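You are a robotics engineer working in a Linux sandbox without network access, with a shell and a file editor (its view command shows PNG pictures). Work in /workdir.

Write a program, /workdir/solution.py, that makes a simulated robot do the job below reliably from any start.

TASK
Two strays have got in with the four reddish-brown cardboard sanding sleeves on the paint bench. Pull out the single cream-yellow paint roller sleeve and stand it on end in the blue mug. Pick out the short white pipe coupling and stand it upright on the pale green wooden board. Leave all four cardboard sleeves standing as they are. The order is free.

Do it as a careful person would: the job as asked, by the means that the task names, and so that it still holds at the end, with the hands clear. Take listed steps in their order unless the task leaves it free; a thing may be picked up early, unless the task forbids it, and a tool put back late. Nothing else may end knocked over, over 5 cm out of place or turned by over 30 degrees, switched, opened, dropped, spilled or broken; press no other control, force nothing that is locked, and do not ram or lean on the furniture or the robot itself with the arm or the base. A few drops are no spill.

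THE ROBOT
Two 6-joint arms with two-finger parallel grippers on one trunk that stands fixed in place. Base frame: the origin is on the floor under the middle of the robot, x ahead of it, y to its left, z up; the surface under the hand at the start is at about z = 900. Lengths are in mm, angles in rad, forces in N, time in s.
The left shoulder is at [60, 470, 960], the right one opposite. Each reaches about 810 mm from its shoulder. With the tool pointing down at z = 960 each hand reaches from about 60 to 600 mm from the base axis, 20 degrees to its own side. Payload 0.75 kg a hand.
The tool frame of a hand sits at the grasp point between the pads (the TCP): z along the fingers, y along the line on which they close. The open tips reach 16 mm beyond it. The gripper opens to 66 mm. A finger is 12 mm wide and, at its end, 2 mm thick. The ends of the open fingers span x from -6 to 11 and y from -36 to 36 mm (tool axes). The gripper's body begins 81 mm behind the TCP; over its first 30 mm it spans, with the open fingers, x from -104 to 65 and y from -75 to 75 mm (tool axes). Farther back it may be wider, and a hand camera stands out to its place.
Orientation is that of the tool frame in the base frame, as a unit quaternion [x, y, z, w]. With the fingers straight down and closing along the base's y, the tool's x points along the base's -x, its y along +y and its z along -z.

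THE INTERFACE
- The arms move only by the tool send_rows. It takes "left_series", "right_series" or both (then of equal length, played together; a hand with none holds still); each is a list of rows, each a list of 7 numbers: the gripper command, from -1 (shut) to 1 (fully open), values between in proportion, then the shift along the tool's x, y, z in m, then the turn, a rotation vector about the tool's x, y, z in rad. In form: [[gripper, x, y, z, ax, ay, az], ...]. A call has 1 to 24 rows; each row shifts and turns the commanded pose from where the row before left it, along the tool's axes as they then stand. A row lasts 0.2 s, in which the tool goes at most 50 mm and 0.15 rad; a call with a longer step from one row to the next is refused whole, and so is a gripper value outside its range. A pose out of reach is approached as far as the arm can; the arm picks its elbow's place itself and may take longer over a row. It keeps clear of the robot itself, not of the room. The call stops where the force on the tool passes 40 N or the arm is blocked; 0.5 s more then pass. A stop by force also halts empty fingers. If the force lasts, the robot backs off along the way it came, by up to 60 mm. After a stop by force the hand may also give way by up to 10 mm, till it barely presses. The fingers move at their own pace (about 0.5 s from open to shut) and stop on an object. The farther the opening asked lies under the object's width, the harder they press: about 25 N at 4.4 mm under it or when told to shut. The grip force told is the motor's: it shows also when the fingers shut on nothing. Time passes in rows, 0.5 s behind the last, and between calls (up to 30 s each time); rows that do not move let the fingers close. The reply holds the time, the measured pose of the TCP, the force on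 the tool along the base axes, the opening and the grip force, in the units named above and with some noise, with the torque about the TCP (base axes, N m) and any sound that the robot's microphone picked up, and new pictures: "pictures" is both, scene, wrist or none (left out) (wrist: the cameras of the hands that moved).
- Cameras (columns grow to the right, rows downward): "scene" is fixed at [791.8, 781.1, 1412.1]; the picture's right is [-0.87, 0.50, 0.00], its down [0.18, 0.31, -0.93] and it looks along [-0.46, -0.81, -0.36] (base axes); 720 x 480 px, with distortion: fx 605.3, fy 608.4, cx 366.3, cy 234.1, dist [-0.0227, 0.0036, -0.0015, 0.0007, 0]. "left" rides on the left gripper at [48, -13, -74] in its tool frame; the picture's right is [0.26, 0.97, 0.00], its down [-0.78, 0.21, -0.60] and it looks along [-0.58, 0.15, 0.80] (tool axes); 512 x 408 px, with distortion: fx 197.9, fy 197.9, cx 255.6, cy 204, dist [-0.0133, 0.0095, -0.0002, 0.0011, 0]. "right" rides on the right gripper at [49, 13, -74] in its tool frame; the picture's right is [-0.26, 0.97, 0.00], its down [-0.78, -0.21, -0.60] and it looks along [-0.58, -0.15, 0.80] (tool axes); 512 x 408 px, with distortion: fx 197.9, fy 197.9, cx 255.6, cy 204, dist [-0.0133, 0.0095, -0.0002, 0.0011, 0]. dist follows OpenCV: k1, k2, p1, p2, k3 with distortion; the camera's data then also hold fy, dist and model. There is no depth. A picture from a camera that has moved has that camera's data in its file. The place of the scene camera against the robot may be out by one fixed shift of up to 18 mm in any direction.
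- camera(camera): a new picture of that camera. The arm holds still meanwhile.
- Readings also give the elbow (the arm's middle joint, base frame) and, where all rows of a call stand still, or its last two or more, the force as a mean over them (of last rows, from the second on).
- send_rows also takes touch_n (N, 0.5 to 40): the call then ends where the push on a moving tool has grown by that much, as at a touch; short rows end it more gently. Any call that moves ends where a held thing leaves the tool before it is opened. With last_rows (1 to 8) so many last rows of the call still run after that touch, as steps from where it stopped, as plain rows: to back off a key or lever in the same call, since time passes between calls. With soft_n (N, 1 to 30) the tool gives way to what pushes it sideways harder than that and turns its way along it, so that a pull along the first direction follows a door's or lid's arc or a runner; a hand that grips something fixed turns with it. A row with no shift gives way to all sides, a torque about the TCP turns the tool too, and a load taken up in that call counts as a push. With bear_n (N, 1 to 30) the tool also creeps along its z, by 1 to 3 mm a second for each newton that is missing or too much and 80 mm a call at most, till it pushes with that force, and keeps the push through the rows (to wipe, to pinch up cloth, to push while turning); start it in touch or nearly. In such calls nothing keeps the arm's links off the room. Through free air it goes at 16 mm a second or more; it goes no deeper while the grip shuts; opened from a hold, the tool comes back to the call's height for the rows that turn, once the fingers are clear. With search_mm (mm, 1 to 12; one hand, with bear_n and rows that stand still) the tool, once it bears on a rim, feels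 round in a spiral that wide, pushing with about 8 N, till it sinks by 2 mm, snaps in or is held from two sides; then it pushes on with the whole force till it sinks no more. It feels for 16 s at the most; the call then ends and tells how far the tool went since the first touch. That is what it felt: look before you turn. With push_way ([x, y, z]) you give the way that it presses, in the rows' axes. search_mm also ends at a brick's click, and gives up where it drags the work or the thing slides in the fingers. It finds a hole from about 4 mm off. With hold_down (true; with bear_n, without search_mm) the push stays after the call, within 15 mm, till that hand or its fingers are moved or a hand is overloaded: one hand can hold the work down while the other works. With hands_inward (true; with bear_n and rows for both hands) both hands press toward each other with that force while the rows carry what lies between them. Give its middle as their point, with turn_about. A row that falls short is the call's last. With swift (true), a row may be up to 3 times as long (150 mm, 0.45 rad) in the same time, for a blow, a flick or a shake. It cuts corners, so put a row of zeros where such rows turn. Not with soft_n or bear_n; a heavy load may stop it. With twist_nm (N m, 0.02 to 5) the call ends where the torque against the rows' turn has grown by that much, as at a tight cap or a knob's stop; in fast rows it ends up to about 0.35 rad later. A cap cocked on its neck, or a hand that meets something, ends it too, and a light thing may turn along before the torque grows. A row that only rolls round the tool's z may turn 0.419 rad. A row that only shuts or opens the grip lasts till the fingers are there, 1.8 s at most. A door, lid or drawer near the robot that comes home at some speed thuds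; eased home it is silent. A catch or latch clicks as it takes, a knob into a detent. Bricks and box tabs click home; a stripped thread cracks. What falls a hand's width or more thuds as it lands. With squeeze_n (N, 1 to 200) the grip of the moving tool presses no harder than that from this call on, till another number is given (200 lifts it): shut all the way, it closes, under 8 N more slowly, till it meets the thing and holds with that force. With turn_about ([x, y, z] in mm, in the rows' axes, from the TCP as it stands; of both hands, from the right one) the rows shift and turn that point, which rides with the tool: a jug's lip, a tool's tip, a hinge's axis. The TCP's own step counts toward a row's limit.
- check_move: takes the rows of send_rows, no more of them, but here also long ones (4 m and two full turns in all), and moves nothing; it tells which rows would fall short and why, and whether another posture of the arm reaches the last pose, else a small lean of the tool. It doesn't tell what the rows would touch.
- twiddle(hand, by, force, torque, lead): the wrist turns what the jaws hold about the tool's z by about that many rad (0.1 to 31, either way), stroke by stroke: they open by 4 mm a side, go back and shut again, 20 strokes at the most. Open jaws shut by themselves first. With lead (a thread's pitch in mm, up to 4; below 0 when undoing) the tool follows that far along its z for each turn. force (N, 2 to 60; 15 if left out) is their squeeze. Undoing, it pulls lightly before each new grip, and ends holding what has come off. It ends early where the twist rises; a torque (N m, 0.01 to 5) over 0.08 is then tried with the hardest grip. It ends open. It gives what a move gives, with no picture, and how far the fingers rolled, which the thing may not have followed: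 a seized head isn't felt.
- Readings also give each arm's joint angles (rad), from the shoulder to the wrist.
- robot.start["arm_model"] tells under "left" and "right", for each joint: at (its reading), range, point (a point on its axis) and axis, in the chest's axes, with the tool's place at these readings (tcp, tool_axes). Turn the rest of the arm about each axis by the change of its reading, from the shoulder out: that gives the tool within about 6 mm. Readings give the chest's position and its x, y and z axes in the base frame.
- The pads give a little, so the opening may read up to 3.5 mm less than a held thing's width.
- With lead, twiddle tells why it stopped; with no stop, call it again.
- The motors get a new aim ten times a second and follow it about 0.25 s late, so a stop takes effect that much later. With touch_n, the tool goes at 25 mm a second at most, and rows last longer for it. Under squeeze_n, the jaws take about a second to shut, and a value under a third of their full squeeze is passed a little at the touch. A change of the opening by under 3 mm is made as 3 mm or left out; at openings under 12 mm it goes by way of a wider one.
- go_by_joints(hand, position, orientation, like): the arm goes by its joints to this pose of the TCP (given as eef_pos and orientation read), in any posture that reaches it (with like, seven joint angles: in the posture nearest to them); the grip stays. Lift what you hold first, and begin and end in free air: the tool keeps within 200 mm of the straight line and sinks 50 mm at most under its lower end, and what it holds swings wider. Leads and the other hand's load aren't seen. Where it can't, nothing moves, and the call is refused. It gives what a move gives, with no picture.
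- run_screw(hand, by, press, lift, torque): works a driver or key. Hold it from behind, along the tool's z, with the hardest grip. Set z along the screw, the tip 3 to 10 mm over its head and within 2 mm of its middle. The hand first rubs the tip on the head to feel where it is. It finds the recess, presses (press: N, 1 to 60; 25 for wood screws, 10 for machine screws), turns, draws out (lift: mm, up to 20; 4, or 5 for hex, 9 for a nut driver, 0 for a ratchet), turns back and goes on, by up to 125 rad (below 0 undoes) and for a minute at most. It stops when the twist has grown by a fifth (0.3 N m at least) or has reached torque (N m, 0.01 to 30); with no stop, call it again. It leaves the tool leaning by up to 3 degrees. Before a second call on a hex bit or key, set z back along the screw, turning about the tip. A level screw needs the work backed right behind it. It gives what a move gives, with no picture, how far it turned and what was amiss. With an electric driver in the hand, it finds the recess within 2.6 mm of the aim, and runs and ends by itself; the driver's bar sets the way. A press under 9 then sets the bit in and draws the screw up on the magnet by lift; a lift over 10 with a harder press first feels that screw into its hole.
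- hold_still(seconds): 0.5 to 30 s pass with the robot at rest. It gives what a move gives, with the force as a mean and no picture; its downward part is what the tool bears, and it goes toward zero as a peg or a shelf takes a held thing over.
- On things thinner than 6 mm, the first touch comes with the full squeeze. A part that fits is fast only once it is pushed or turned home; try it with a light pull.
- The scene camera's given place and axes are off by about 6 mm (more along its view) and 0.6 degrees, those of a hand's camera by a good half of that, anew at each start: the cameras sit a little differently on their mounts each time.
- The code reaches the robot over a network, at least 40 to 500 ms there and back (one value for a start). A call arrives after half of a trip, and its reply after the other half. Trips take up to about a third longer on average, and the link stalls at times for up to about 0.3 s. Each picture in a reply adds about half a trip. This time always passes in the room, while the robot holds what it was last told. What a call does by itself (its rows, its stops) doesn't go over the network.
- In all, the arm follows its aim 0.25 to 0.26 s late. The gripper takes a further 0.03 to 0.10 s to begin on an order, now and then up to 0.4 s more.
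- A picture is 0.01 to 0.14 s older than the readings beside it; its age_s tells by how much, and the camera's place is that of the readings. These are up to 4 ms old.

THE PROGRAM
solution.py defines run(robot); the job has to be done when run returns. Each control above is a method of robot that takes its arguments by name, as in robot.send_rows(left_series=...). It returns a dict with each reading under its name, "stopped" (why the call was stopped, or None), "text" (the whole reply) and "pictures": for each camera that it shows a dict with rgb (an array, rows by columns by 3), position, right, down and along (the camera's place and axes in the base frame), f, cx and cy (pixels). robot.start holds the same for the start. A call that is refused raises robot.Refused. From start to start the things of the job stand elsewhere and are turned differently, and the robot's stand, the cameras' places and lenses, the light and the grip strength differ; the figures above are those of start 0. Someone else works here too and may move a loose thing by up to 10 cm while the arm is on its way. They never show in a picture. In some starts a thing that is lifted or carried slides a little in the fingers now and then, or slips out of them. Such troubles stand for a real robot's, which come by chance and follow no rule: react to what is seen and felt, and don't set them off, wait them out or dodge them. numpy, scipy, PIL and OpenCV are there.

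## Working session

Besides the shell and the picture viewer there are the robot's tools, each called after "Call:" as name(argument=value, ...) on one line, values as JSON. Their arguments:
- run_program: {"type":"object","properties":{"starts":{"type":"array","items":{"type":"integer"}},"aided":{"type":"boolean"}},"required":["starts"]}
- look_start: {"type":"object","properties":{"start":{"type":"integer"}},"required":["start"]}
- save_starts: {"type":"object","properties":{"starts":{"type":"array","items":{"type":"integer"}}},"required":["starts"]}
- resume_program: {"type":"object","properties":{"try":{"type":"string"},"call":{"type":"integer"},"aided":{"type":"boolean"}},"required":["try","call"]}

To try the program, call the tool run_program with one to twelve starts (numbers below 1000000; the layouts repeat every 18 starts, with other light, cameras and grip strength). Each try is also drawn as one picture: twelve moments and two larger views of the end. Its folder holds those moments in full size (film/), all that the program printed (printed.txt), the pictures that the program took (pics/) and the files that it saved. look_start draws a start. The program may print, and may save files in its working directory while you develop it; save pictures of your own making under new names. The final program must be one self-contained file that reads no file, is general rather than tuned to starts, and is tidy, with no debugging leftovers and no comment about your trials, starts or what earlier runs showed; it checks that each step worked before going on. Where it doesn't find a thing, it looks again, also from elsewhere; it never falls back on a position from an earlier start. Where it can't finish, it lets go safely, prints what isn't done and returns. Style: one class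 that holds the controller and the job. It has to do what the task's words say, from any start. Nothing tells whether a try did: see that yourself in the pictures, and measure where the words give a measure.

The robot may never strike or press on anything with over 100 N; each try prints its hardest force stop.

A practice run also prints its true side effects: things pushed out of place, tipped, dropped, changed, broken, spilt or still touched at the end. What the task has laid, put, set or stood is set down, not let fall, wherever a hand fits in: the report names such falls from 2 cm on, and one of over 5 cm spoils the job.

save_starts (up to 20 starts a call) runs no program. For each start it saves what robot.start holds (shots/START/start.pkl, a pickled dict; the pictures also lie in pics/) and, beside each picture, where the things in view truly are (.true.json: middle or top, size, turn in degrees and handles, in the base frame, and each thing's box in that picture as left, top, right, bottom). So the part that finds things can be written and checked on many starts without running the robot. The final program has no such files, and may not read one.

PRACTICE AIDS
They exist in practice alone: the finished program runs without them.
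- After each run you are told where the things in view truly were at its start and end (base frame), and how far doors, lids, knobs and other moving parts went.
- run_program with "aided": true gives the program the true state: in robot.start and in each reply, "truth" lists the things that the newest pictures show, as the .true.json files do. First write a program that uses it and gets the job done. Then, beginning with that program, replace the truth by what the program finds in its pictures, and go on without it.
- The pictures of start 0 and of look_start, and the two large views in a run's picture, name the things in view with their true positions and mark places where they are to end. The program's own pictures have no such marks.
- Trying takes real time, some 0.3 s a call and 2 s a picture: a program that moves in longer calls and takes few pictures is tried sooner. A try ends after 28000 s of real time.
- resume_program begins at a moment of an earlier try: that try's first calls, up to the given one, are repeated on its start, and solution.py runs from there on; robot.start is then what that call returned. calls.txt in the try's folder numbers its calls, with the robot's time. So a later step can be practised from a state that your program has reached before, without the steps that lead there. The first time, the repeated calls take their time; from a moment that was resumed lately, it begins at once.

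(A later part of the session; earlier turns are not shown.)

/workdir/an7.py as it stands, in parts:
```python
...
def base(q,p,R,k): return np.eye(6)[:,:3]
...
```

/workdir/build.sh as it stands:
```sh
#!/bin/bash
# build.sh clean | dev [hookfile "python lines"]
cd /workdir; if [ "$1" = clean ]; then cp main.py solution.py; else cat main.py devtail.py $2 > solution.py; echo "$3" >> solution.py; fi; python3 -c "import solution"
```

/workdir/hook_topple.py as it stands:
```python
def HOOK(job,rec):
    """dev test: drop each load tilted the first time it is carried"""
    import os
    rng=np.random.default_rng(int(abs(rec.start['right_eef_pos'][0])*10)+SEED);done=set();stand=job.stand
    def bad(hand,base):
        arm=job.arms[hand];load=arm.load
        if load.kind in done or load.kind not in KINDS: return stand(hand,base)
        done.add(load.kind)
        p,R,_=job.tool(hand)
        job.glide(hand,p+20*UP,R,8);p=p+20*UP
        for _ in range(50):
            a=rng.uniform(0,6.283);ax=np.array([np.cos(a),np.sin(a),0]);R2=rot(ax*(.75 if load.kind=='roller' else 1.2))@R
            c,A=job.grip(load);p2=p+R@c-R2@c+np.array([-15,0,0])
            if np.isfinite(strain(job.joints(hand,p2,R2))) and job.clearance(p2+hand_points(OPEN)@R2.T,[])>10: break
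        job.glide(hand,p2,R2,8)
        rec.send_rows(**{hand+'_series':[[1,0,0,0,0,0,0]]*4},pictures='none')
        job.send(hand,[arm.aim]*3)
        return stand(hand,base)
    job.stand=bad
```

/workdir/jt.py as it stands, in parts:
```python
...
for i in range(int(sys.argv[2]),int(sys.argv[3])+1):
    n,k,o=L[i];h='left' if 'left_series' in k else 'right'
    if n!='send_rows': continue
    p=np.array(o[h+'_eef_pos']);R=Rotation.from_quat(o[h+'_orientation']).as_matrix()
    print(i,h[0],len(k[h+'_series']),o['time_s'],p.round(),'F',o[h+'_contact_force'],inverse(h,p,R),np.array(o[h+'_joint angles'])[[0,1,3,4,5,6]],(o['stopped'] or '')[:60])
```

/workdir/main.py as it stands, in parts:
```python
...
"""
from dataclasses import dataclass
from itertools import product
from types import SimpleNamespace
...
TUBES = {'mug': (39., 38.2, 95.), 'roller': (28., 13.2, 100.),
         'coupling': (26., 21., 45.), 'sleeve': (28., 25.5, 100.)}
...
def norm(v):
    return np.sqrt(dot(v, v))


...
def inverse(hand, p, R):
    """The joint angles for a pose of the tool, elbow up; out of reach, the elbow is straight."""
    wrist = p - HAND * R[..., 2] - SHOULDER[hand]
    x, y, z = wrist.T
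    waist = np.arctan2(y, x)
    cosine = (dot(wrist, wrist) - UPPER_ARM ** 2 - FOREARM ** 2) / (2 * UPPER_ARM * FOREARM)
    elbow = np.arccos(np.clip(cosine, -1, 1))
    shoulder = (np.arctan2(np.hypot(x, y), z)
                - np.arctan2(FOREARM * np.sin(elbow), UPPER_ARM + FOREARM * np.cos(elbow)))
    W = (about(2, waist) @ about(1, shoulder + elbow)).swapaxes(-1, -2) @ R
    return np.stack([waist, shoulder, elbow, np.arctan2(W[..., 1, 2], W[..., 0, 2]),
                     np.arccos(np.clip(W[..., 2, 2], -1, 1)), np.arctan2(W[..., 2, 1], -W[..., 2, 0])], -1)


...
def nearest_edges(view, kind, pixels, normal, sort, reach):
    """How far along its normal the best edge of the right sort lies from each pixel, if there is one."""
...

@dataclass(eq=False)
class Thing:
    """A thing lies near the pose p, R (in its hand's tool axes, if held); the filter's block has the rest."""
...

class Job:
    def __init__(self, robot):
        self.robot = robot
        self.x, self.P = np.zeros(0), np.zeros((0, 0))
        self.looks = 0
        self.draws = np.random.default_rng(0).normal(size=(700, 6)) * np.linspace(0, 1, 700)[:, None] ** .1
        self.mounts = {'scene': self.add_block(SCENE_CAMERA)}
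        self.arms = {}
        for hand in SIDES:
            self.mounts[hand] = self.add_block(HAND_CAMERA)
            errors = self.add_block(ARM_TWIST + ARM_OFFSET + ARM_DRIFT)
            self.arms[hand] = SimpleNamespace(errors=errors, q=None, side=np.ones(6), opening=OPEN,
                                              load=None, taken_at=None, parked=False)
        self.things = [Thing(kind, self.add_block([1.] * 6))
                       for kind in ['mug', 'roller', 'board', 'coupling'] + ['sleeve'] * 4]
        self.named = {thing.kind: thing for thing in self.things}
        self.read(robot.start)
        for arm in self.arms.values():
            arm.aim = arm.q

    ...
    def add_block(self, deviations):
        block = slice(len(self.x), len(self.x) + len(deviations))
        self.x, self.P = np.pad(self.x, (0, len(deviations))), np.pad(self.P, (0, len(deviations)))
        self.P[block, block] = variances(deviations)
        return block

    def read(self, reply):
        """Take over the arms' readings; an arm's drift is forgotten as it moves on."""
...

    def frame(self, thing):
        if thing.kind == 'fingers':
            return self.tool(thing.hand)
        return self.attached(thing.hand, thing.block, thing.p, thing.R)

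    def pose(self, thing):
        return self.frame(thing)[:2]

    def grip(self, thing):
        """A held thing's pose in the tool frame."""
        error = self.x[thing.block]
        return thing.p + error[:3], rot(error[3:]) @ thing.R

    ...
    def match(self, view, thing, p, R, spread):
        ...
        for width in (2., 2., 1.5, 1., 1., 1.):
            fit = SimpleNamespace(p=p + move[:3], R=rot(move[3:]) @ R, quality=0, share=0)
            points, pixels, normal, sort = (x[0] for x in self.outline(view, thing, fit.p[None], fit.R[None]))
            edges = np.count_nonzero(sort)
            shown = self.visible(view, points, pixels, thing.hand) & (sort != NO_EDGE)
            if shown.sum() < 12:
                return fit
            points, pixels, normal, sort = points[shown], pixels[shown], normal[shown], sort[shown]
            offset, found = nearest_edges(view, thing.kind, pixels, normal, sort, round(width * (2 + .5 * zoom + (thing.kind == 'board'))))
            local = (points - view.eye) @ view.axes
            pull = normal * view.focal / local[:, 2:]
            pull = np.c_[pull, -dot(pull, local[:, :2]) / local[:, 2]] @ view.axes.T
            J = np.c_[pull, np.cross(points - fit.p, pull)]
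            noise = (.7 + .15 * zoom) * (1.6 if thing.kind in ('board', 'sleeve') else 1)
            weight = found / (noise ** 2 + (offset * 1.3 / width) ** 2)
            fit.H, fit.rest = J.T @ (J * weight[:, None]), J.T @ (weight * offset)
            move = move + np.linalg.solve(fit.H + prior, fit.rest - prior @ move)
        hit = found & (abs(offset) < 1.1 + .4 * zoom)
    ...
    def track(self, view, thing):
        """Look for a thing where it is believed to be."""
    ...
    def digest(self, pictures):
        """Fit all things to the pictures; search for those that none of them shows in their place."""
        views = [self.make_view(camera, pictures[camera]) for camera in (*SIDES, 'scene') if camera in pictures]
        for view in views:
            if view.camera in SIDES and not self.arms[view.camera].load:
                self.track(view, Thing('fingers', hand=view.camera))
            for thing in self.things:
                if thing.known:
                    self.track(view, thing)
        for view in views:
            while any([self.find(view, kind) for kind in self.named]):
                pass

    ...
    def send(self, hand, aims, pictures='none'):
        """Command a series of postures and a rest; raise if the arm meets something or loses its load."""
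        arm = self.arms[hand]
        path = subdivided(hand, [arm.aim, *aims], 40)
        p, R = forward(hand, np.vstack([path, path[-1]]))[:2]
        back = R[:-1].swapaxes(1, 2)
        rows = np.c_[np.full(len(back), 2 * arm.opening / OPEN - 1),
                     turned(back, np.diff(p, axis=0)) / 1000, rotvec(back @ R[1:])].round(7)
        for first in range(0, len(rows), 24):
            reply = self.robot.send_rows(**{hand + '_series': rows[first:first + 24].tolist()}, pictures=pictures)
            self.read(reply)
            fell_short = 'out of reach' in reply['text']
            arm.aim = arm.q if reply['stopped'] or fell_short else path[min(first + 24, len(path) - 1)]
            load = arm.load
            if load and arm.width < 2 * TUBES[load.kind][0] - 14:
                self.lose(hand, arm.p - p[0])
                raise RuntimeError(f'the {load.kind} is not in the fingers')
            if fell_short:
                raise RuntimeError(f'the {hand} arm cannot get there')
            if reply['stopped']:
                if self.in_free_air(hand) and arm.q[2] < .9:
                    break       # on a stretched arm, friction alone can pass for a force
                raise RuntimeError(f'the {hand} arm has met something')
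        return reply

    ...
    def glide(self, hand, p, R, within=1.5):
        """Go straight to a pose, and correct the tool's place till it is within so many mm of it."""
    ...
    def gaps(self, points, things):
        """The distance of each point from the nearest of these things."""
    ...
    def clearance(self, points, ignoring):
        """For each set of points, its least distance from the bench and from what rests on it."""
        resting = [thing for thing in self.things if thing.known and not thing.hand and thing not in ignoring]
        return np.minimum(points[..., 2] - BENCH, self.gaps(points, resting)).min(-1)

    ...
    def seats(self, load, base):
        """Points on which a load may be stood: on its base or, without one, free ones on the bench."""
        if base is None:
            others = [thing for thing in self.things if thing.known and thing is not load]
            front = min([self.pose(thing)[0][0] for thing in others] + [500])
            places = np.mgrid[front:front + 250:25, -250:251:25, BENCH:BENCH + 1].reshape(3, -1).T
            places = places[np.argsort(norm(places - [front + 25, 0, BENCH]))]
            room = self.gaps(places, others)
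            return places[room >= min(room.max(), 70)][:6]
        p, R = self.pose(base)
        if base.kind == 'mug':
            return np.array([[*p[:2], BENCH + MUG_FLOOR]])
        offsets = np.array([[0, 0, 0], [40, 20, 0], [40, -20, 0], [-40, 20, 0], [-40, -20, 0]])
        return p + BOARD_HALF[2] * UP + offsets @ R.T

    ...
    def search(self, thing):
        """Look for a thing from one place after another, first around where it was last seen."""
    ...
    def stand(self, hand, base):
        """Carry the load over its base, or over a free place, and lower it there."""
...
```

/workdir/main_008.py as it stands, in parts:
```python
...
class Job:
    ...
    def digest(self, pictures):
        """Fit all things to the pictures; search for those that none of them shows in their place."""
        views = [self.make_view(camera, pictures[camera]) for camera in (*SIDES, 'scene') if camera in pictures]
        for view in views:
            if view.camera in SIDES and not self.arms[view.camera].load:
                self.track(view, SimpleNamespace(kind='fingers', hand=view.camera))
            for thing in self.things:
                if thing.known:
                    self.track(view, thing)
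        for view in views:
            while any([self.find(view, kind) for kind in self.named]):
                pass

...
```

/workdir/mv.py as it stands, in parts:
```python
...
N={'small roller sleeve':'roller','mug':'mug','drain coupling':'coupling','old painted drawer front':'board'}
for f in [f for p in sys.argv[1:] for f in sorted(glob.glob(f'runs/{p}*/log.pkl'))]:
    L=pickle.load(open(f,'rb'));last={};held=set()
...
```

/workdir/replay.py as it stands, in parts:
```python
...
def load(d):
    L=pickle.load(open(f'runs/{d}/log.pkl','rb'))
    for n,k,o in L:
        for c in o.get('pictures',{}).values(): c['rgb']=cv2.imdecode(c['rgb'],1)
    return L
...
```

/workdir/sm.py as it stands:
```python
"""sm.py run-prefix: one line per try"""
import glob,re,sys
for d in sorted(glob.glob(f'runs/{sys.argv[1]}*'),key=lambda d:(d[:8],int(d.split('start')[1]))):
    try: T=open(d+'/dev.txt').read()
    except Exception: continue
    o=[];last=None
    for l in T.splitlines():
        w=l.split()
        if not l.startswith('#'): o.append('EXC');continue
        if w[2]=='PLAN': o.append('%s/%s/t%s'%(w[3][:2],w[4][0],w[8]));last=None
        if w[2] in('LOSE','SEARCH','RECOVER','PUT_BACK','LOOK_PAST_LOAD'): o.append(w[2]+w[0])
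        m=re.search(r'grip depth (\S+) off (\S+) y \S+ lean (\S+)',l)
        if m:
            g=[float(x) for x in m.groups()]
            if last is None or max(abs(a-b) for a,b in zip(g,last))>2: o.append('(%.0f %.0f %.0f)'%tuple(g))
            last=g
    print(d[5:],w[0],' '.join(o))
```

```bash
cd /workdir && cat > au.py <<'E'
"""audit: au.py RUNPREFIX"""
import pickle,glob,re,sys,numpy as np
from main import *
np.set_printoptions(suppress=True,precision=2,linewidth=200)
for f in [f for p in sys.argv[1:] for f in sorted(glob.glob(f'runs/{p}*/log.pkl'))]:
    L=pickle.load(open(f,'rb'));o2=[];Q=[];F=0
    for i,(n,k,o) in enumerate(L):
        if n!='send_rows': continue
        h='left' if 'left_series' in k else 'right';a=o[h+'_joint angles'];Q.append([a[3]-.194,a[5],abs(a[4])]);F=max(F,norm(np.array(o[h+'_contact_force'])))
        if o['stopped']: o2.append('#%d STOP %s elbow %.2f'%(i,'left' if 'held thing' in o['stopped'] else re.findall(r'at \d+ N',o['stopped']),a[3]-.194))
        if 'out of reach' in o['text']: o2.append('#%d SHORT'%i)
        if 'heard' in o['text']: o2.append('#%d %s'%(i,re.findall('heard.*',o['text'])[0]))
    for l in open(f.replace('log.pkl','dev.txt')):
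        m=re.search(r'^(#\d+).*glide.*err \[(.*?)\] ([\d.]+)deg n (\d+)',l)
        if m and (norm(np.array(m[2].split(),float))>11 or int(m[4])>=5): o2.append('%s glide %.0fmm n%s'%(m[1],norm(np.array(m[2].split(),float)),m[4]))
        if 'Traceback' in l: o2.append('EXC')
    Q=np.array(Q);print(f[5:-8],'elbow>%.2f pitch>%.2f roll<%.2f F<%.0f'%(Q[:,0].min(),Q[:,1].min(),Q[:,2].max(),F),*o2,sep=' | ')
E
python3 au.py 014; python3 sm.py 014; grep -v LOOK runs/014_start85/dev.txt | awk '/PICK coupling/{f=1} f' | grep -v "^#[0-9]* [0-9]*s      " | cut -c1-150 | head -24
```

```text
014_start39 | elbow>0.43 pitch>0.35 roll<1.00 F<28 | #50 glide 2mm n5
014_start55 | elbow>0.48 pitch>0.51 roll<1.07 F<36 | #31 glide 3mm n5
014_start57 | elbow>0.42 pitch>0.38 roll<0.99 F<32 | #35 glide 2mm n5
014_start67 | elbow>0.46 pitch>0.43 roll<0.85 F<38
014_start75 | elbow>0.41 pitch>0.37 roll<0.98 F<35 | #30 glide 1mm n5
014_start85 | elbow>0.41 pitch>0.41 roll<0.84 F<38 | #70 STOP ['at 40 N'] elbow 0.46 | #14 glide 2mm n5 | #31 glide 1mm n5
014_start39 #76 ro/r/t48 (14 -0 48) co/l/t54 (21 0 54)
014_start55 #74 ro/r/t36 (14 -1 36) co/l/t48 (20 -0 47)
014_start57 #80 ro/r/t48 ro/r/t48 (14 -1 48) (6 -1 48) co/l/t54 (21 -0 54)
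014_start67 #72 ro/r/t30 (14 -0 30) co/r/t57 (19 -1 57) (23 -7 57)
014_start75 #73 ro/r/t42 (14 -1 42) (10 -1 42) co/l/t54 (20 -1 54)
014_start85 #78 ro/r/t30 (15 -1 30) co/r/t57 (10 -0 56) (5 0 56) (-2 1 56)
#42 62s PICK coupling
#42 62s PLAN coupling right cost 3.7 tilt 57 az 52 board [ 34.   61.2  41.2  35.5  27.6 -45.2]
#42 62s travel right [ 566.5 -100.4  994.8]
#44 70s   glide r [ 566.5 -100.4  994.8] err [-0.2  1.1  3.5] 0.4deg n 1 F [3.0, 1.6, 6.0] w 66.0
#47 74s   glide r [593.1 -64.7 965.9] err [-0.2  1.3 -0.9] 0.3deg n 2 F [-18.1, -10.4, 0.9] w 66.0
#49 77s   glide r [608.3 -44.8 949.6] err [-1.1  0.4 -0.8] 0.3deg n 1 F [-19.0, -14.3, 1.9] w 66.0
#51 80s   glide r [624.5 -23.6 932.2] err [ 0.5 -0.2  0.1] 0.1deg n 1 F [-24.1, -15.9, 0.8] w 66.0
#53 83s FINGERS 0 51.6 32.8
#55 86s   glide r [625.2 -23.4 957.5] err [-0.5  0.5 -0.3] 0.3deg n 2 F [5.3, 3.7, -8.8] w 51.0
#56 87s STAND right board
#56 87s travel right [472.  142.7 989.4]
#59 94s   glide r [472.  142.7 989.4] err [-0.2  1.   1.4] 0.4deg n 1 F [-0.2, -1.0, 3.8] w 51.0
#62 98s   glide r [472.1 142.  994.5] err [ 0.4 -0.3  0.1] 0.4deg n 2 F [-6.2, -12.5, -8.0] w 51.0
#64 100s   glide r [471.8 141.3 980.9] err [ 0.6  0.8 -1.1] 0.3deg n 1 F [17.7, 27.2, 3.8] w 51.0
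#66 102s   glide r [471.9 141.7 971.2] err [-0.3 -0.3  2.6] 0.7deg n 1 F [15.2, 22.2, 2.0] w 51.0
#66 102s RELEASE right
#67 104s FINGERS 66.0 66.0 0.1
#69 107s   glide r [ 468.9  138.  1016.5] err [-1.8  2.3  5.7] 0.9deg n 2 F [13.2, 21.0, -0.4] w 66.0
#72 113s   glide r [ 429.2   90.4 1068.4] err [-1.  -0.8  0.2] 0.2deg n 3 F [15.7, 25.7, 4.8] w 66.0
#73 114s travel right [ 270. -410. 1170.]
#75 119s   glide r [ 424.7   84.7 1170. ] err [-0.5  0.7  4.8] 1.2deg n 1 F [2.4, 3.2, 7.0] w 66.0
#77 125s   glide r [ 270. -410. 1170.] err [ 0.2  0.7 -2.2] 0.8deg n 1 F [-8.0, -2.4, -12.3] w 66.0
```

View /workdir/runs/014_start39/film.png

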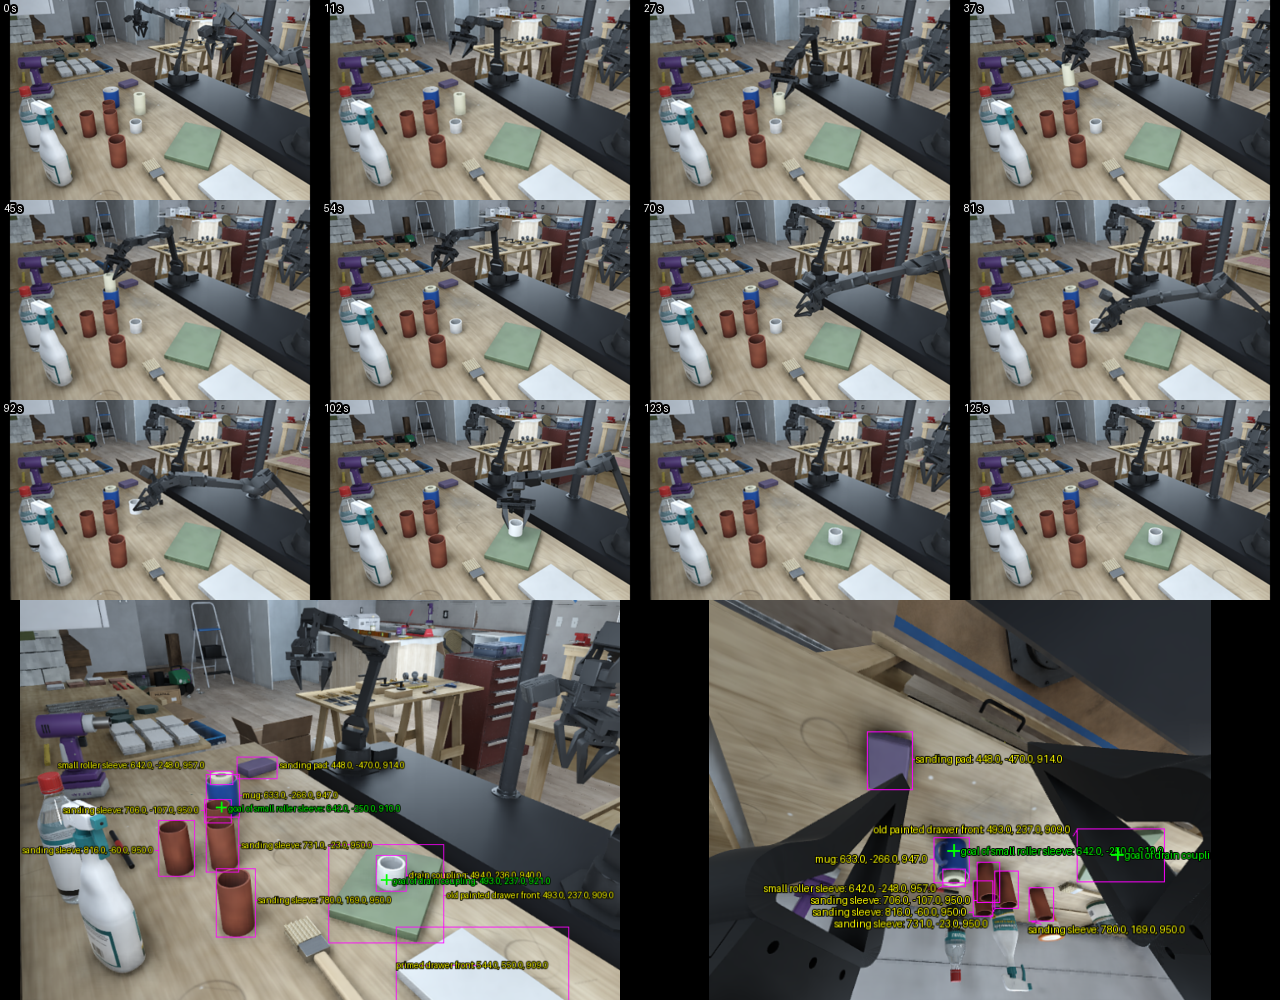

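```bash
cd /workdir && cat > sl.py <<'E'
"""slides per carry, from truth"""
import pickle,glob,sys,numpy as np
from main import *
N={'small roller sleeve':'ro','drain coupling':'co'}
tot=0
for f in [f for p in sys.argv[1:] for f in sorted(glob.glob(f'runs/{p}*/log.pkl'))]:
    L=pickle.load(open(f,'rb'));cur=None;out=[]
    for i,(n,k,o) in enumerate(L):
        if n!='send_rows': continue
        h='left' if 'left_series' in k else 'right';g=k[h+'_series'][-1][0];p=np.array(o[h+'_eef_pos']);R=Rotation.from_quat(o[h+'_orientation']).as_matrix()
        T={N[t['name']]:np.array(t['centre']) for t in o.get('truth',[]) if t['name'] in N and 'centre' in t}
        if g==-1 and cur is None and T:
            kk=min(T,key=lambda a:norm(T[a]-p));cur=[kk,(T[kk]-p)@R,o['time_s'],[],0,T[kk][2]];tot+=1
        elif g==-1 and cur and cur[0] in T:
            d=norm((T[cur[0]]-p)@R-cur[1])
            if o['stopped'] and 'held' in o['stopped']: cur[3].append('OUT@%.0fs(h%.0f)'%(o['time_s']-cur[2],p[2]-900));cur[4]=999
            elif d-cur[4]>4: cur[3].append('%.0f@%.0fs'%(d,o['time_s']-cur[2]));cur[4]=d
        elif g>-1 and cur:
            out.append(cur[0]+' '+' '.join(cur[3])) if cur[3] else out.append(cur[0]);cur=None
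    if any(len(x)>2 for x in out): print(f[5:-8],' | '.join(out))
print(tot,'carries')
E
python3 sl.py 008 009 010 012 013 014
```

```text
009_start11 ro 7@5s 18@8s | co
009_start12 ro 7@10s | co
009_start14 ro | co OUT@6s(h81) | co 5@12s
009_start15 ro 4@1s | co
009_start6 ro | co 20@2s
009_start7 ro 5@16s | co 9@9s
010_start18 ro 6@5s | co 5@9s
010_start20 ro 5@7s | co
010_start23 ro 5@11s | co 8@5s
010_start25 ro | co 9@9s
010_start28 ro | co OUT@6s(h86) | co
010_start29 ro 4@2s 12@8s 17@14s | co 6@2s
010_start30 ro 8@11s
012_start18 ro | co 11@2s 15@10s
012_start30 ro 8@10s | co
012_start33 ro | co 8@9s
013_start49 ro 17@2s | ro | co
013_start57 ro | co 20@2s | co 4@10s
013_start61 ro | co 4@18s
013_start79 ro | co 18@1s OUT@4s(h110) | co
013_start97 ro 4@11s 8@13s | co 5@8s
014_start39 ro | co 8@11s
014_start57 ro 4@5s 8@9s | co 8@11s
014_start75 ro 4@8s | co 8@11s
014_start85 ro | co 10@2s 16@11s 22@15s
110 carries
```

```bash
cd /workdir; ./build.sh dev hook_topple.py "SEED=1;KINDS=('roller','coupling')"
```

```text
(no output)
```

Call:
run_program(starts=[0,2,8,15,16], aided=true)

```text
start 0: the program ran to its end; ended at 264 s after 171 calls; force stops 0; side effects: none; picture: runs/015_start0/film.png
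truly, at the start (base frame, mm): small roller sleeve middle [451.0, -154.0, 950.0], turned 0.0 degrees; mug middle [430.0, -276.0, 947.0], turned 56.0 degrees; drain coupling middle [429.0, -76.0, 922.0], turned 144.0 degrees; old painted drawer front middle [342.0, 140.0, 909.0], turned 89.0 degrees; sanding sleeve middle [576.0, -175.0, 950.0], turned -124.0 degrees; sanding sleeve middle [590.0, -96.0, 950.0], turned 180.0 degrees; sanding sleeve middle [727.0, -140.0, 950.0], turned 26.0 degrees; sanding sleeve middle [730.0, -50.0, 950.0], turned -59.0 degrees; primed drawer front middle [398.0, 454.0, 909.0], turned -88.0 degrees; sanding pad middle [398.0, -420.0, 914.0], turned -80.0 degrees; open paint can middle [638.0, 434.0, 937.0], turned -90.0 degrees; paint brush middle [559.0, 249.0, 908.0], turned 88.0 degrees
truly, at the end (base frame, mm): small roller sleeve middle [418.0, -292.0, 957.0], turned -104.0 degrees; mug middle [430.0, -276.0, 947.0], turned 56.0 degrees; drain coupling middle [343.0, 142.0, 940.0], turned 167.0 degrees; old painted drawer front middle [342.0, 140.0, 909.0], turned 89.0 degrees; sanding sleeve middle [576.0, -175.0, 950.0], turned -124.0 degrees; sanding sleeve middle [590.0, -96.0, 950.0], turned 180.0 degrees; sanding sleeve middle [727.0, -140.0, 950.0], turned 26.0 degrees; sanding sleeve middle [730.0, -50.0, 950.0], turned -59.0 degrees; sanding pad middle [398.0, -420.0, 914.0], turned -80.0 degrees; primed drawer front middle [398.0, 454.0, 909.0], turned -88.0 degrees; paint brush middle [559.0, 249.0, 908.0], turned 88.0 degrees
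truly, parts that move: finishing drawer slides from 0 (shut) to 340 (open) mm: 0 at the start, 0 to 0 on the way, 0 at the end; heat gun trigger slides from 0 (shut) to 8 (open) mm: -0 at the start, -0 to -0 on the way, -0 at the end
Trouble: the roller is not in the fingers.
Trouble: the coupling is not in the fingers.

start 2: the program ran to its end; ended at 272 s after 142 calls; force stops 0; side effects: coupling tipped; drain coupling was let fall 3 cm into its place; picture: runs/015_start2/film.png
truly, at the start (base frame, mm): small roller sleeve middle [417.0, -17.0, 950.0], turned -76.0 degrees; mug middle [424.0, -143.0, 947.0], turned 152.0 degrees; drain coupling middle [571.0, 70.0, 922.0], turned 168.0 degrees; old painted drawer front middle [401.0, 288.0, 909.0], turned 100.0 degrees; sanding sleeve middle [583.0, -64.0, 950.0], turned -97.0 degrees; sanding sleeve middle [652.0, 50.0, 950.0], turned 180.0 degrees; sanding sleeve middle [741.0, 10.0, 950.0], turned -118.0 degrees; sanding sleeve middle [691.0, 193.0, 950.0], turned -112.0 degrees; sanding pad middle [398.0, -420.0, 914.0], turned -80.0 degrees
truly, at the end (base frame, mm): small roller sleeve middle [438.0, -152.0, 957.0], turned -79.0 degrees; mug middle [424.0, -143.0, 947.0], turned 152.0 degrees; drain coupling middle [672.0, 134.0, 926.0], turned 43.0 degrees; old painted drawer front middle [401.0, 288.0, 909.0], turned 100.0 degrees; sanding sleeve middle [583.0, -64.0, 950.0], turned -97.0 degrees; sanding sleeve middle [655.0, 48.0, 950.0], turned 177.0 degrees; sanding sleeve middle [741.0, 10.0, 950.0], turned -118.0 degrees; sanding sleeve middle [691.0, 194.0, 950.0], turned -112.0 degrees; sanding pad middle [398.0, -420.0, 914.0], turned -80.0 degrees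; primed drawer front middle [460.0, 600.0, 909.0], turned -88.0 degrees; paint brush middle [621.0, 395.0, 908.0], turned 88.0 degrees
truly, parts that move: finishing drawer slides from 0 (shut) to 340 (open) mm: 0 at the start, 0 to 0 on the way, 0 at the end; water spray bottle trigger turns from 0 (shut) to 20 (open) degrees: -0 at the start, -0 to -0 on the way, -0 at the end; masking drawer slides from 0 (shut) to 340 (open) mm: 0 at the start, 0 to 0 on the way, 0 at the end
Trouble: the roller is not in the fingers.
Trouble: the coupling is not in the fingers.
Trouble: the coupling is out of reach or hemmed in.
Trouble: the coupling is out of reach or hemmed in.
Trouble: the coupling is out of reach or hemmed in.
Trouble: the coupling is out of reach or hemmed in.
Trouble: the coupling is out of reach or hemmed in.
Trouble: the coupling is out of reach or hemmed in.
Trouble: the coupling is out of reach or hemmed in.
Trouble: the coupling is out of reach or hemmed in.
Not done: the coupling does not stand upright at the board.

start 8: the program ran to its end; ended at 411 s after 239 calls; force stops 0; side effects: coupling tipped; roller on the floor; picture: runs/015_start8/film.png
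truly, at the start (base frame, mm): small roller sleeve middle [409.0, -13.0, 950.0], turned 169.0 degrees; mug middle [490.0, -144.0, 947.0], turned 179.0 degrees; drain coupling middle [522.0, 82.0, 922.0], turned -144.0 degrees; old painted drawer front middle [423.0, 255.0, 909.0], turned 10.0 degrees; sanding sleeve middle [639.0, -31.0, 950.0], turned -92.0 degrees; sanding sleeve middle [650.0, 50.0, 950.0], turned 180.0 degrees; sanding sleeve middle [744.0, 16.0, 950.0], turned 80.0 degrees; sanding sleeve middle [680.0, 215.0, 950.0], turned -69.0 degrees; sanding pad middle [398.0, -420.0, 914.0], turned -80.0 degrees
truly, at the end (base frame, mm): small roller sleeve middle [310.0, 754.0, 28.0], turned 180.0 degrees; mug middle [490.0, -144.0, 947.0], turned 179.0 degrees; drain coupling middle [425.0, 254.0, 940.0], turned 47.0 degrees; old painted drawer front middle [423.0, 255.0, 909.0], turned 10.0 degrees; sanding sleeve middle [639.0, -31.0, 950.0], turned -92.0 degrees; sanding sleeve middle [650.0, 50.0, 950.0], turned 180.0 degrees; sanding sleeve middle [744.0, 16.0, 950.0], turned 80.0 degrees; sanding sleeve middle [680.0, 215.0, 950.0], turned -69.0 degrees; sanding pad middle [398.0, -420.0, 914.0], turned -80.0 degrees; primed drawer front middle [458.0, 600.0, 909.0], turned -88.0 degrees; paint brush middle [619.0, 395.0, 908.0], turned 88.0 degrees
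truly, parts that move: finishing drawer slides from 0 (shut) to 340 (open) mm: 0 at the start, 0 to 0 on the way, 0 at the end; water spray bottle trigger turns from 0 (shut) to 20 (open) degrees: -0 at the start, -0 to -0 on the way, -0 at the end; masking drawer slides from 0 (shut) to 340 (open) mm: 0 at the start, 0 to 0 on the way, 0 at the end
Trouble: the roller is not in the fingers.
Trouble: the roller is nowhere to be seen.
Trouble: the coupling is not in the fingers.
Trouble: the roller is nowhere to be seen.
Trouble: the roller is nowhere to be seen.
Not done: the roller does not stand upright at the mug.

start 15: the program ran to its end; ended at 301 s after 176 calls; force stops 0; side effects: none; picture: runs/015_start15/film.png
truly, at the start (base frame, mm): small roller sleeve middle [474.0, -142.0, 950.0], turned -168.0 degrees; mug middle [414.0, -261.0, 947.0], turned 126.0 degrees; drain coupling middle [502.0, -49.0, 922.0], turned 58.0 degrees; old painted drawer front middle [427.0, 111.0, 909.0], turned -167.0 degrees; sanding sleeve middle [621.0, -173.0, 950.0], turned -167.0 degrees; sanding sleeve middle [629.0, -26.0, 950.0], turned -62.0 degrees; sanding sleeve middle [746.0, -123.0, 950.0], turned -119.0 degrees; sanding sleeve middle [707.0, 69.0, 950.0], turned 27.0 degrees; primed drawer front middle [448.0, 468.0, 909.0], turned -88.0 degrees; sanding pad middle [448.0, -420.0, 914.0], turned -80.0 degrees
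truly, at the end (base frame, mm): small roller sleeve middle [423.0, -275.0, 957.0], turned 24.0 degrees; mug middle [414.0, -262.0, 947.0], turned 126.0 degrees; drain coupling middle [425.0, 109.0, 940.0], turned 108.0 degrees; old painted drawer front middle [427.0, 111.0, 909.0], turned -167.0 degrees; sanding sleeve middle [621.0, -173.0, 950.0], turned -167.0 degrees; sanding sleeve middle [629.0, -26.0, 950.0], turned -62.0 degrees; sanding sleeve middle [746.0, -123.0, 950.0], turned -119.0 degrees; sanding sleeve middle [707.0, 69.0, 950.0], turned 27.0 degrees; sanding pad middle [448.0, -420.0, 914.0], turned -80.0 degrees; primed drawer front middle [448.0, 468.0, 909.0], turned -88.0 degrees
truly, parts that move: finishing drawer slides from 0 (shut) to 340 (open) mm: 0 at the start, 0 to 0 on the way, 0 at the end; water spray bottle trigger turns from 0 (shut) to 20 (open) degrees: -0 at the start, -0 to -0 on the way, -0 at the end; masking drawer slides from 0 (shut) to 340 (open) mm: 0 at the start, 0 to 0 on the way, 0 at the end
Trouble: the roller is not in the fingers.
Trouble: the coupling is not in the fingers.
Trouble: the coupling is not in the fingers.

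start 16: the program ran to its end; ended at 226 s after 132 calls; force stops 0; side effects: none; picture: runs/015_start16/film.png
truly, at the start (base frame, mm): small roller sleeve middle [417.0, -15.0, 950.0], turned -120.0 degrees; mug middle [366.0, -166.0, 947.0], turned -123.0 degrees; drain coupling middle [524.0, 121.0, 922.0], turned 10.0 degrees; old painted drawer front middle [397.0, 260.0, 909.0], turned 0.0 degrees; sanding sleeve middle [559.0, -154.0, 950.0], turned -58.0 degrees; sanding sleeve middle [625.0, 50.0, 950.0], turned 180.0 degrees; sanding sleeve middle [700.0, 17.0, 950.0], turned -92.0 degrees; sanding sleeve middle [652.0, 195.0, 950.0], turned 145.0 degrees; sanding pad middle [398.0, -420.0, 914.0], turned -80.0 degrees
truly, at the end (base frame, mm): small roller sleeve middle [378.0, -149.0, 957.0], turned -165.0 degrees; mug middle [366.0, -166.0, 947.0], turned -123.0 degrees; drain coupling middle [398.0, 260.0, 940.0], turned -6.0 degrees; old painted drawer front middle [397.0, 260.0, 909.0], turned 0.0 degrees; sanding sleeve middle [559.0, -154.0, 950.0], turned -58.0 degrees; sanding sleeve middle [625.0, 50.0, 950.0], turned 180.0 degrees; sanding sleeve middle [700.0, 17.0, 950.0], turned -92.0 degrees; sanding sleeve middle [652.0, 195.0, 950.0], turned 145.0 degrees; sanding pad middle [398.0, -420.0, 914.0], turned -80.0 degrees; primed drawer front middle [433.0, 600.0, 909.0], turned -88.0 degrees; paint brush middle [594.0, 395.0, 908.0], turned 88.0 degrees
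truly, parts that move: finishing drawer slides from 0 (shut) to 340 (open) mm: 0 at the start, 0 to 0 on the way, 0 at the end; water spray bottle trigger turns from 0 (shut) to 20 (open) degrees: -0 at the start, -0 to -0 on the way, -0 at the end; masking drawer slides from 0 (shut) to 340 (open) mm: 0 at the start, 0 to 0 on the way, 0 at the end
Trouble: the roller is not in the fingers.
Trouble: the coupling is not in the fingers.
```

```bash
cd /workdir && python3 au.py 015; python3 sm.py 015; awk '/LOSE/{c++} c>=2' runs/015_start15/dev.txt | sed 's/LOOK.*| co/LOOK co/' | grep -v "glide\|travel" | cut -c1-170 | head -50
```

```text
015_start0 | elbow>0.43 pitch>0.45 roll<1.41 F<32 | #56 glide 2mm n5 | #78 glide 2mm n5 | #84 glide 4mm n5 | #120 glide 2mm n5
015_start15 | elbow>0.41 pitch>0.31 roll<1.15 F<40 | #134 STOP left elbow 0.66 | #152 glide 1mm n5
015_start16 | elbow>0.42 pitch>0.30 roll<1.15 F<36 | #81 glide 1mm n5
015_start2 | elbow>0.40 pitch>0.85 roll<1.35 F<36 | #19 glide 2mm n5 | #42 glide 2mm n5
015_start8 | elbow>0.40 pitch>0.41 roll<1.33 F<34 | #26 heard: thud, thud
015_start0 #171 ro/r/t24 ro/r/t24 (16 -0 24) LOSE#27 RECOVER#27 ro/r/t42 (14 -1 47) (14 2 48) ro/r/t42 (15 1 41) co/l/t36 (19 0 36) LOSE#133 RECOVER#133 co/l/t36 (20 -1 36)
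015_start2 #142 ro/r/t30 (14 1 30) LOSE#28 RECOVER#28 ro/r/t30 (14 -1 30) co/l/t30 (20 0 30) LOSE#85 RECOVER#85 SEARCH#89 RECOVER#93 SEARCH#95 RECOVER#98 SEARCH#104 RECOVER#107 SEARCH#109 RECOVER#112 SEARCH#114 RECOVER#117 SEARCH#123 RECOVER#126 SEARCH#128 RECOVER#131 SEARCH#133 RECOVER#136
015_start8 #239 ro/r/t36 ro/r/t36 (14 -1 36) LOSE#27 RECOVER#27 SEARCH#32 RECOVER#78 co/l/t24 (21 -0 24) LOSE#102 RECOVER#102 co/l/t39 (21 -1 49) co/l/t24 (20 -0 24) SEARCH#173 RECOVER#199 SEARCH#206 RECOVER#232
015_start15 #176 ro/r/t24 (15 -1 24) LOSE#18 RECOVER#18 SEARCH#23 ro/r/t42 (14 -1 48) ro/r/t24 (15 -1 24) co/l/t42 (21 0 42) LOSE#104 RECOVER#104 SEARCH#110 co/l/t46 (20 1 -43) LOSE#134 RECOVER#134 co/l/t36 (20 -0 36)
015_start16 #132 ro/r/t30 ro/r/t24 (16 -1 24) LOSE#33 RECOVER#33 ro/r/t24 (15 -1 24) co/l/t24 (20 -1 24) LOSE#93 RECOVER#93 co/l/t18 (20 0 18)
#104 184s LOSE left
#104 184s RECOVER
#108 190s FINGERS 66.0 65.8 0.1
#109 190s LOOK co?487,-48,922 e134,125,4 | sl 4
#109 190s       l:fi87/87/5 l:mu67/21/7 l:ro97/58/2 l:co0/0/- s:mu75/59/3 s:ro82/50/1 s:bo99/99/1 s:co31/29/- s:co*70/70/- s:co*60/60/- s:co*63/63/-
#110 190s LOOK co?487,-48,922 e134,125,4 | sl 4
#110 190s       r:fi99/99/3 r:mu84/68/10 r:ro99/58/1 r:co0/0/- r:co*18/10/- r:co*21/17/- r:co*19/12/-
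#110 190s SEARCH coupling
#116 208s LOOK co 622,79,927 t88.4 e-1,-2,-1 | sl 4
#116 208s       r:fi99/97/1 r:mu90/73/3 r:ro95/57/1 r:bo96/60/2 r:co39/35/- s:mu79/64/3 s:ro81/48/1 s:bo99/99/1 s:co32/30/- r:co*83/83/1
#116 208s PICK coupling
#116 208s PLAN coupling left cost 37.6 tilt 46 az -26 None [-36.7  53.6  49.2  13.9  33.8 -23.3]
#122 224s LOOK co 622,79,927 t87.8 e-1,-2,-1 | sl 4
#122 224s       l:fi99/97/3 l:co74/74/3 s:mu72/24/0 s:bo99/99/1 s:co76/76/2
#124 227s LOOK co 622,79,927 t88.3 e-1,-2,-1 | sl 4
#124 227s       l:fi99/99/2 l:co69/69/3
#126 230s LOOK co 622,79,926 t88.7 e-1,-2,-0 | sl 4
#126 230s       l:fi97/95/1 l:co77/77/3
#129 234s LOOK co 622,79,926 t88.7 e-1,-2,-0 | sl 4
#129 234s       l:fi99/66/1 l:co78/78/1
#130 235s FINGERS 0 50.9 32.7
#133 238s LOOK co 622,78,953 t89.2 e-0,-1,0 | grip depth 19.8 off 0.8 y -0.1 lean -43.1 roll 0.1 | sl 4
#133 238s       l:co89/89/0
#133 238s STAND left None
#134 240s LOSE left
#134 240s RECOVER
#137 245s FINGERS 66.0 65.8 0.1
#138 246s LOOK co 617,116,923 e-2,-0,-1 | sl 4
#138 246s       l:fi99/95/2 l:co40/31/- s:mu79/64/3 s:ro82/50/1 s:bo99/99/1 s:co66/66/1
#138 246s PICK coupling
#138 246s PLAN coupling left cost 1.4 tilt 36 az -30 board [-32.1  53.9  44.9   0.7  46.8  -6.1]
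#141 251s LOOK co 616,117,923 e-1,-1,-1 | sl 4
#141 251s       l:fi99/99/1 l:co85/85/1 s:mu81/56/2 s:ro81/41/1 s:bo99/99/1 s:co69/69/1 s:sl*91/67/1
#143 255s LOOK co 616,117,923 e-1,-1,-1 | sl 4
#143 255s       l:fi99/99/1 l:co87/87/1
#147 260s LOOK co 616,117,923 e-1,-1,-1 | sl 4
#147 260s       l:fi99/99/2 l:co85/85/1
#153 266s LOOK co 616,117,923 e-1,-1,-1 | sl 4
#153 266s       l:fi99/85/1 l:co82/82/0
#154 268s FINGERS 0 54.4 33.2
#156 270s LOOK co 615,116,940 t0.9 e-1,-1,-0 | grip depth 19.7 off -0.1 y 0.1 lean 35.5 roll 0.2 | sl 4
#156 270s       l:co98/98/1
#156 270s STAND left board
#160 277s LOOK co 424,113,972 e-1,-1,-0 | grip depth 19.9 off -0.3 y -0.0 lean 35.6 roll 0.1 | sl 4
#160 277s       l:bo99/35/0 l:co98/98/0 s:bo99/92/1 s:co91/29/1 l:sl*99/68/0 l:sl*99/33/- l:sl*78/34/- s:sl*95/70/1
#163 281s LOOK co 427,112,969 e-1,-1,-0 | grip depth 19.5 off -0.3 y -0.0 lean 35.5 roll 0.1 | sl 4
#163 281s       l:bo99/32/1 l:co96/96/0 l:sl*85/46/13
#167 285s LOOK co 427,112,947 e-1,-2,0 | grip depth 19.5 off -0.3 y -0.1 lean 35.6 roll 0.1 | sl 4
#167 285s       l:co96/96/0 l:bo*0/0/- l:bo*0/0/- l:bo*0/0/-
#168 287s RELEASE left
```

```bash
cd /workdir && cp main.py main_015.py && python3 - <<'E'
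s=open('main.py').read()
def rep(a,b,n=1):
    global s
    assert s.count(a)==n,(a,s.count(a))
    s=s.replace(a,b)
rep('from dataclasses import dataclass\n','')
i=s.index('@dataclass(eq=False)');j=s.index('class Job:')
s=s[:i]+s[j:]
rep('''class Job:
    def __init__''','''class Job:
    """The controller and the job.

    A thing lies near its pose p, R (in its hand's tool axes, if held); its block of the filter has the rest.
    """

    def __init__''')
rep('''        self.things = [Thing(kind, self.add_block([1.] * 6))
                       for kind in''','''        self.things = [SimpleNamespace(kind=kind, block=self.add_block([1.] * 6), hand=None, p=None, R=None,
                                       known=False, doubted=False, may_lie=False, seen=0)
                       for kind in''')
rep('''self.track(view, Thing('fingers', hand=view.camera))
            for thing in self.things:
                if thing.known:
                    self.track(view, thing)
''','''self.track(view, SimpleNamespace(kind='fingers', hand=view.camera))
            for thing in self.known():
                self.track(view, thing)
''')
rep('''    def frame(self, thing):
''','''    def known(self, ignoring=()):
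        return [thing for thing in self.things if thing.known and all(thing is not other for other in ignoring)]

    def frame(self, thing):
''')
rep('''                         for thing in self.things
                         if thing.known and thing.kind in TUBES and thing not in ignoring]
''','''                         for thing in self.known(ignoring) if thing.kind in TUBES]
''')
rep('''[thing for thing in self.things if thing.known and not thing.hand and thing not in ignoring]''','''[thing for thing in self.known(ignoring) if not thing.hand]''')
rep('''[thing for thing in self.things if thing.known and thing is not load]''','''self.known([load])''')
rep('''            offset, found = nearest_edges(view, thing.kind, pixels, normal, sort, round(width * (2 + .5 * zoom + (thing.kind == 'board'))))
''','''            reach = round(width * (2 + .5 * zoom + (thing.kind == 'board')))
            offset, found = nearest_edges(view, thing.kind, pixels, normal, sort, reach)
''')
open('main.py','w').write(s)
E
awk 'length>116{print FILENAME": "FNR": "length}' main.py; python3 -m pyflakes main.py 2>/dev/null; cat > hook_shift.py <<'E'
def HOOK(job,rec):
    """dev test: the base is not where it is believed to be"""
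    rng=np.random.default_rng(int(abs(rec.start['right_eef_pos'][0])*10)+SEED);done=set();stand=job.stand
    def bad(hand,base):
        if base and base.kind not in done:
            done.add(base.kind)
            for _ in range(50):
                a=rng.uniform(0,6.283);d=rng.uniform(55,98)*np.array([np.cos(a),np.sin(a),0])
                if job.gaps((job.pose(base)[0]+d)[None],[t for t in job.known([base]) if not t.hand])[0]>(45 if base.kind=='mug' else 90): break
            base.p=base.p+d;print('shift',base.kind,d.round())
        return stand(hand,base)
    job.stand=bad
E
./build.sh dev hook_shift.py "SEED=0"; python3 t1.py 0 1
```

```text
main.py: 540: 117
0 1.3s mu?3,-4 | ro?1,-2 | bo -3,-6 | co?0,-3 | sl?-2,2 | sl?-0,-1 | sl?7,3 | sl?1,-0
1 1.0s mu?9,9 | ro?9,10 | bo?7,7 | co?8,9 | sl?4,12 | sl?5,13 | sl?6,11 | sl?7,13
```

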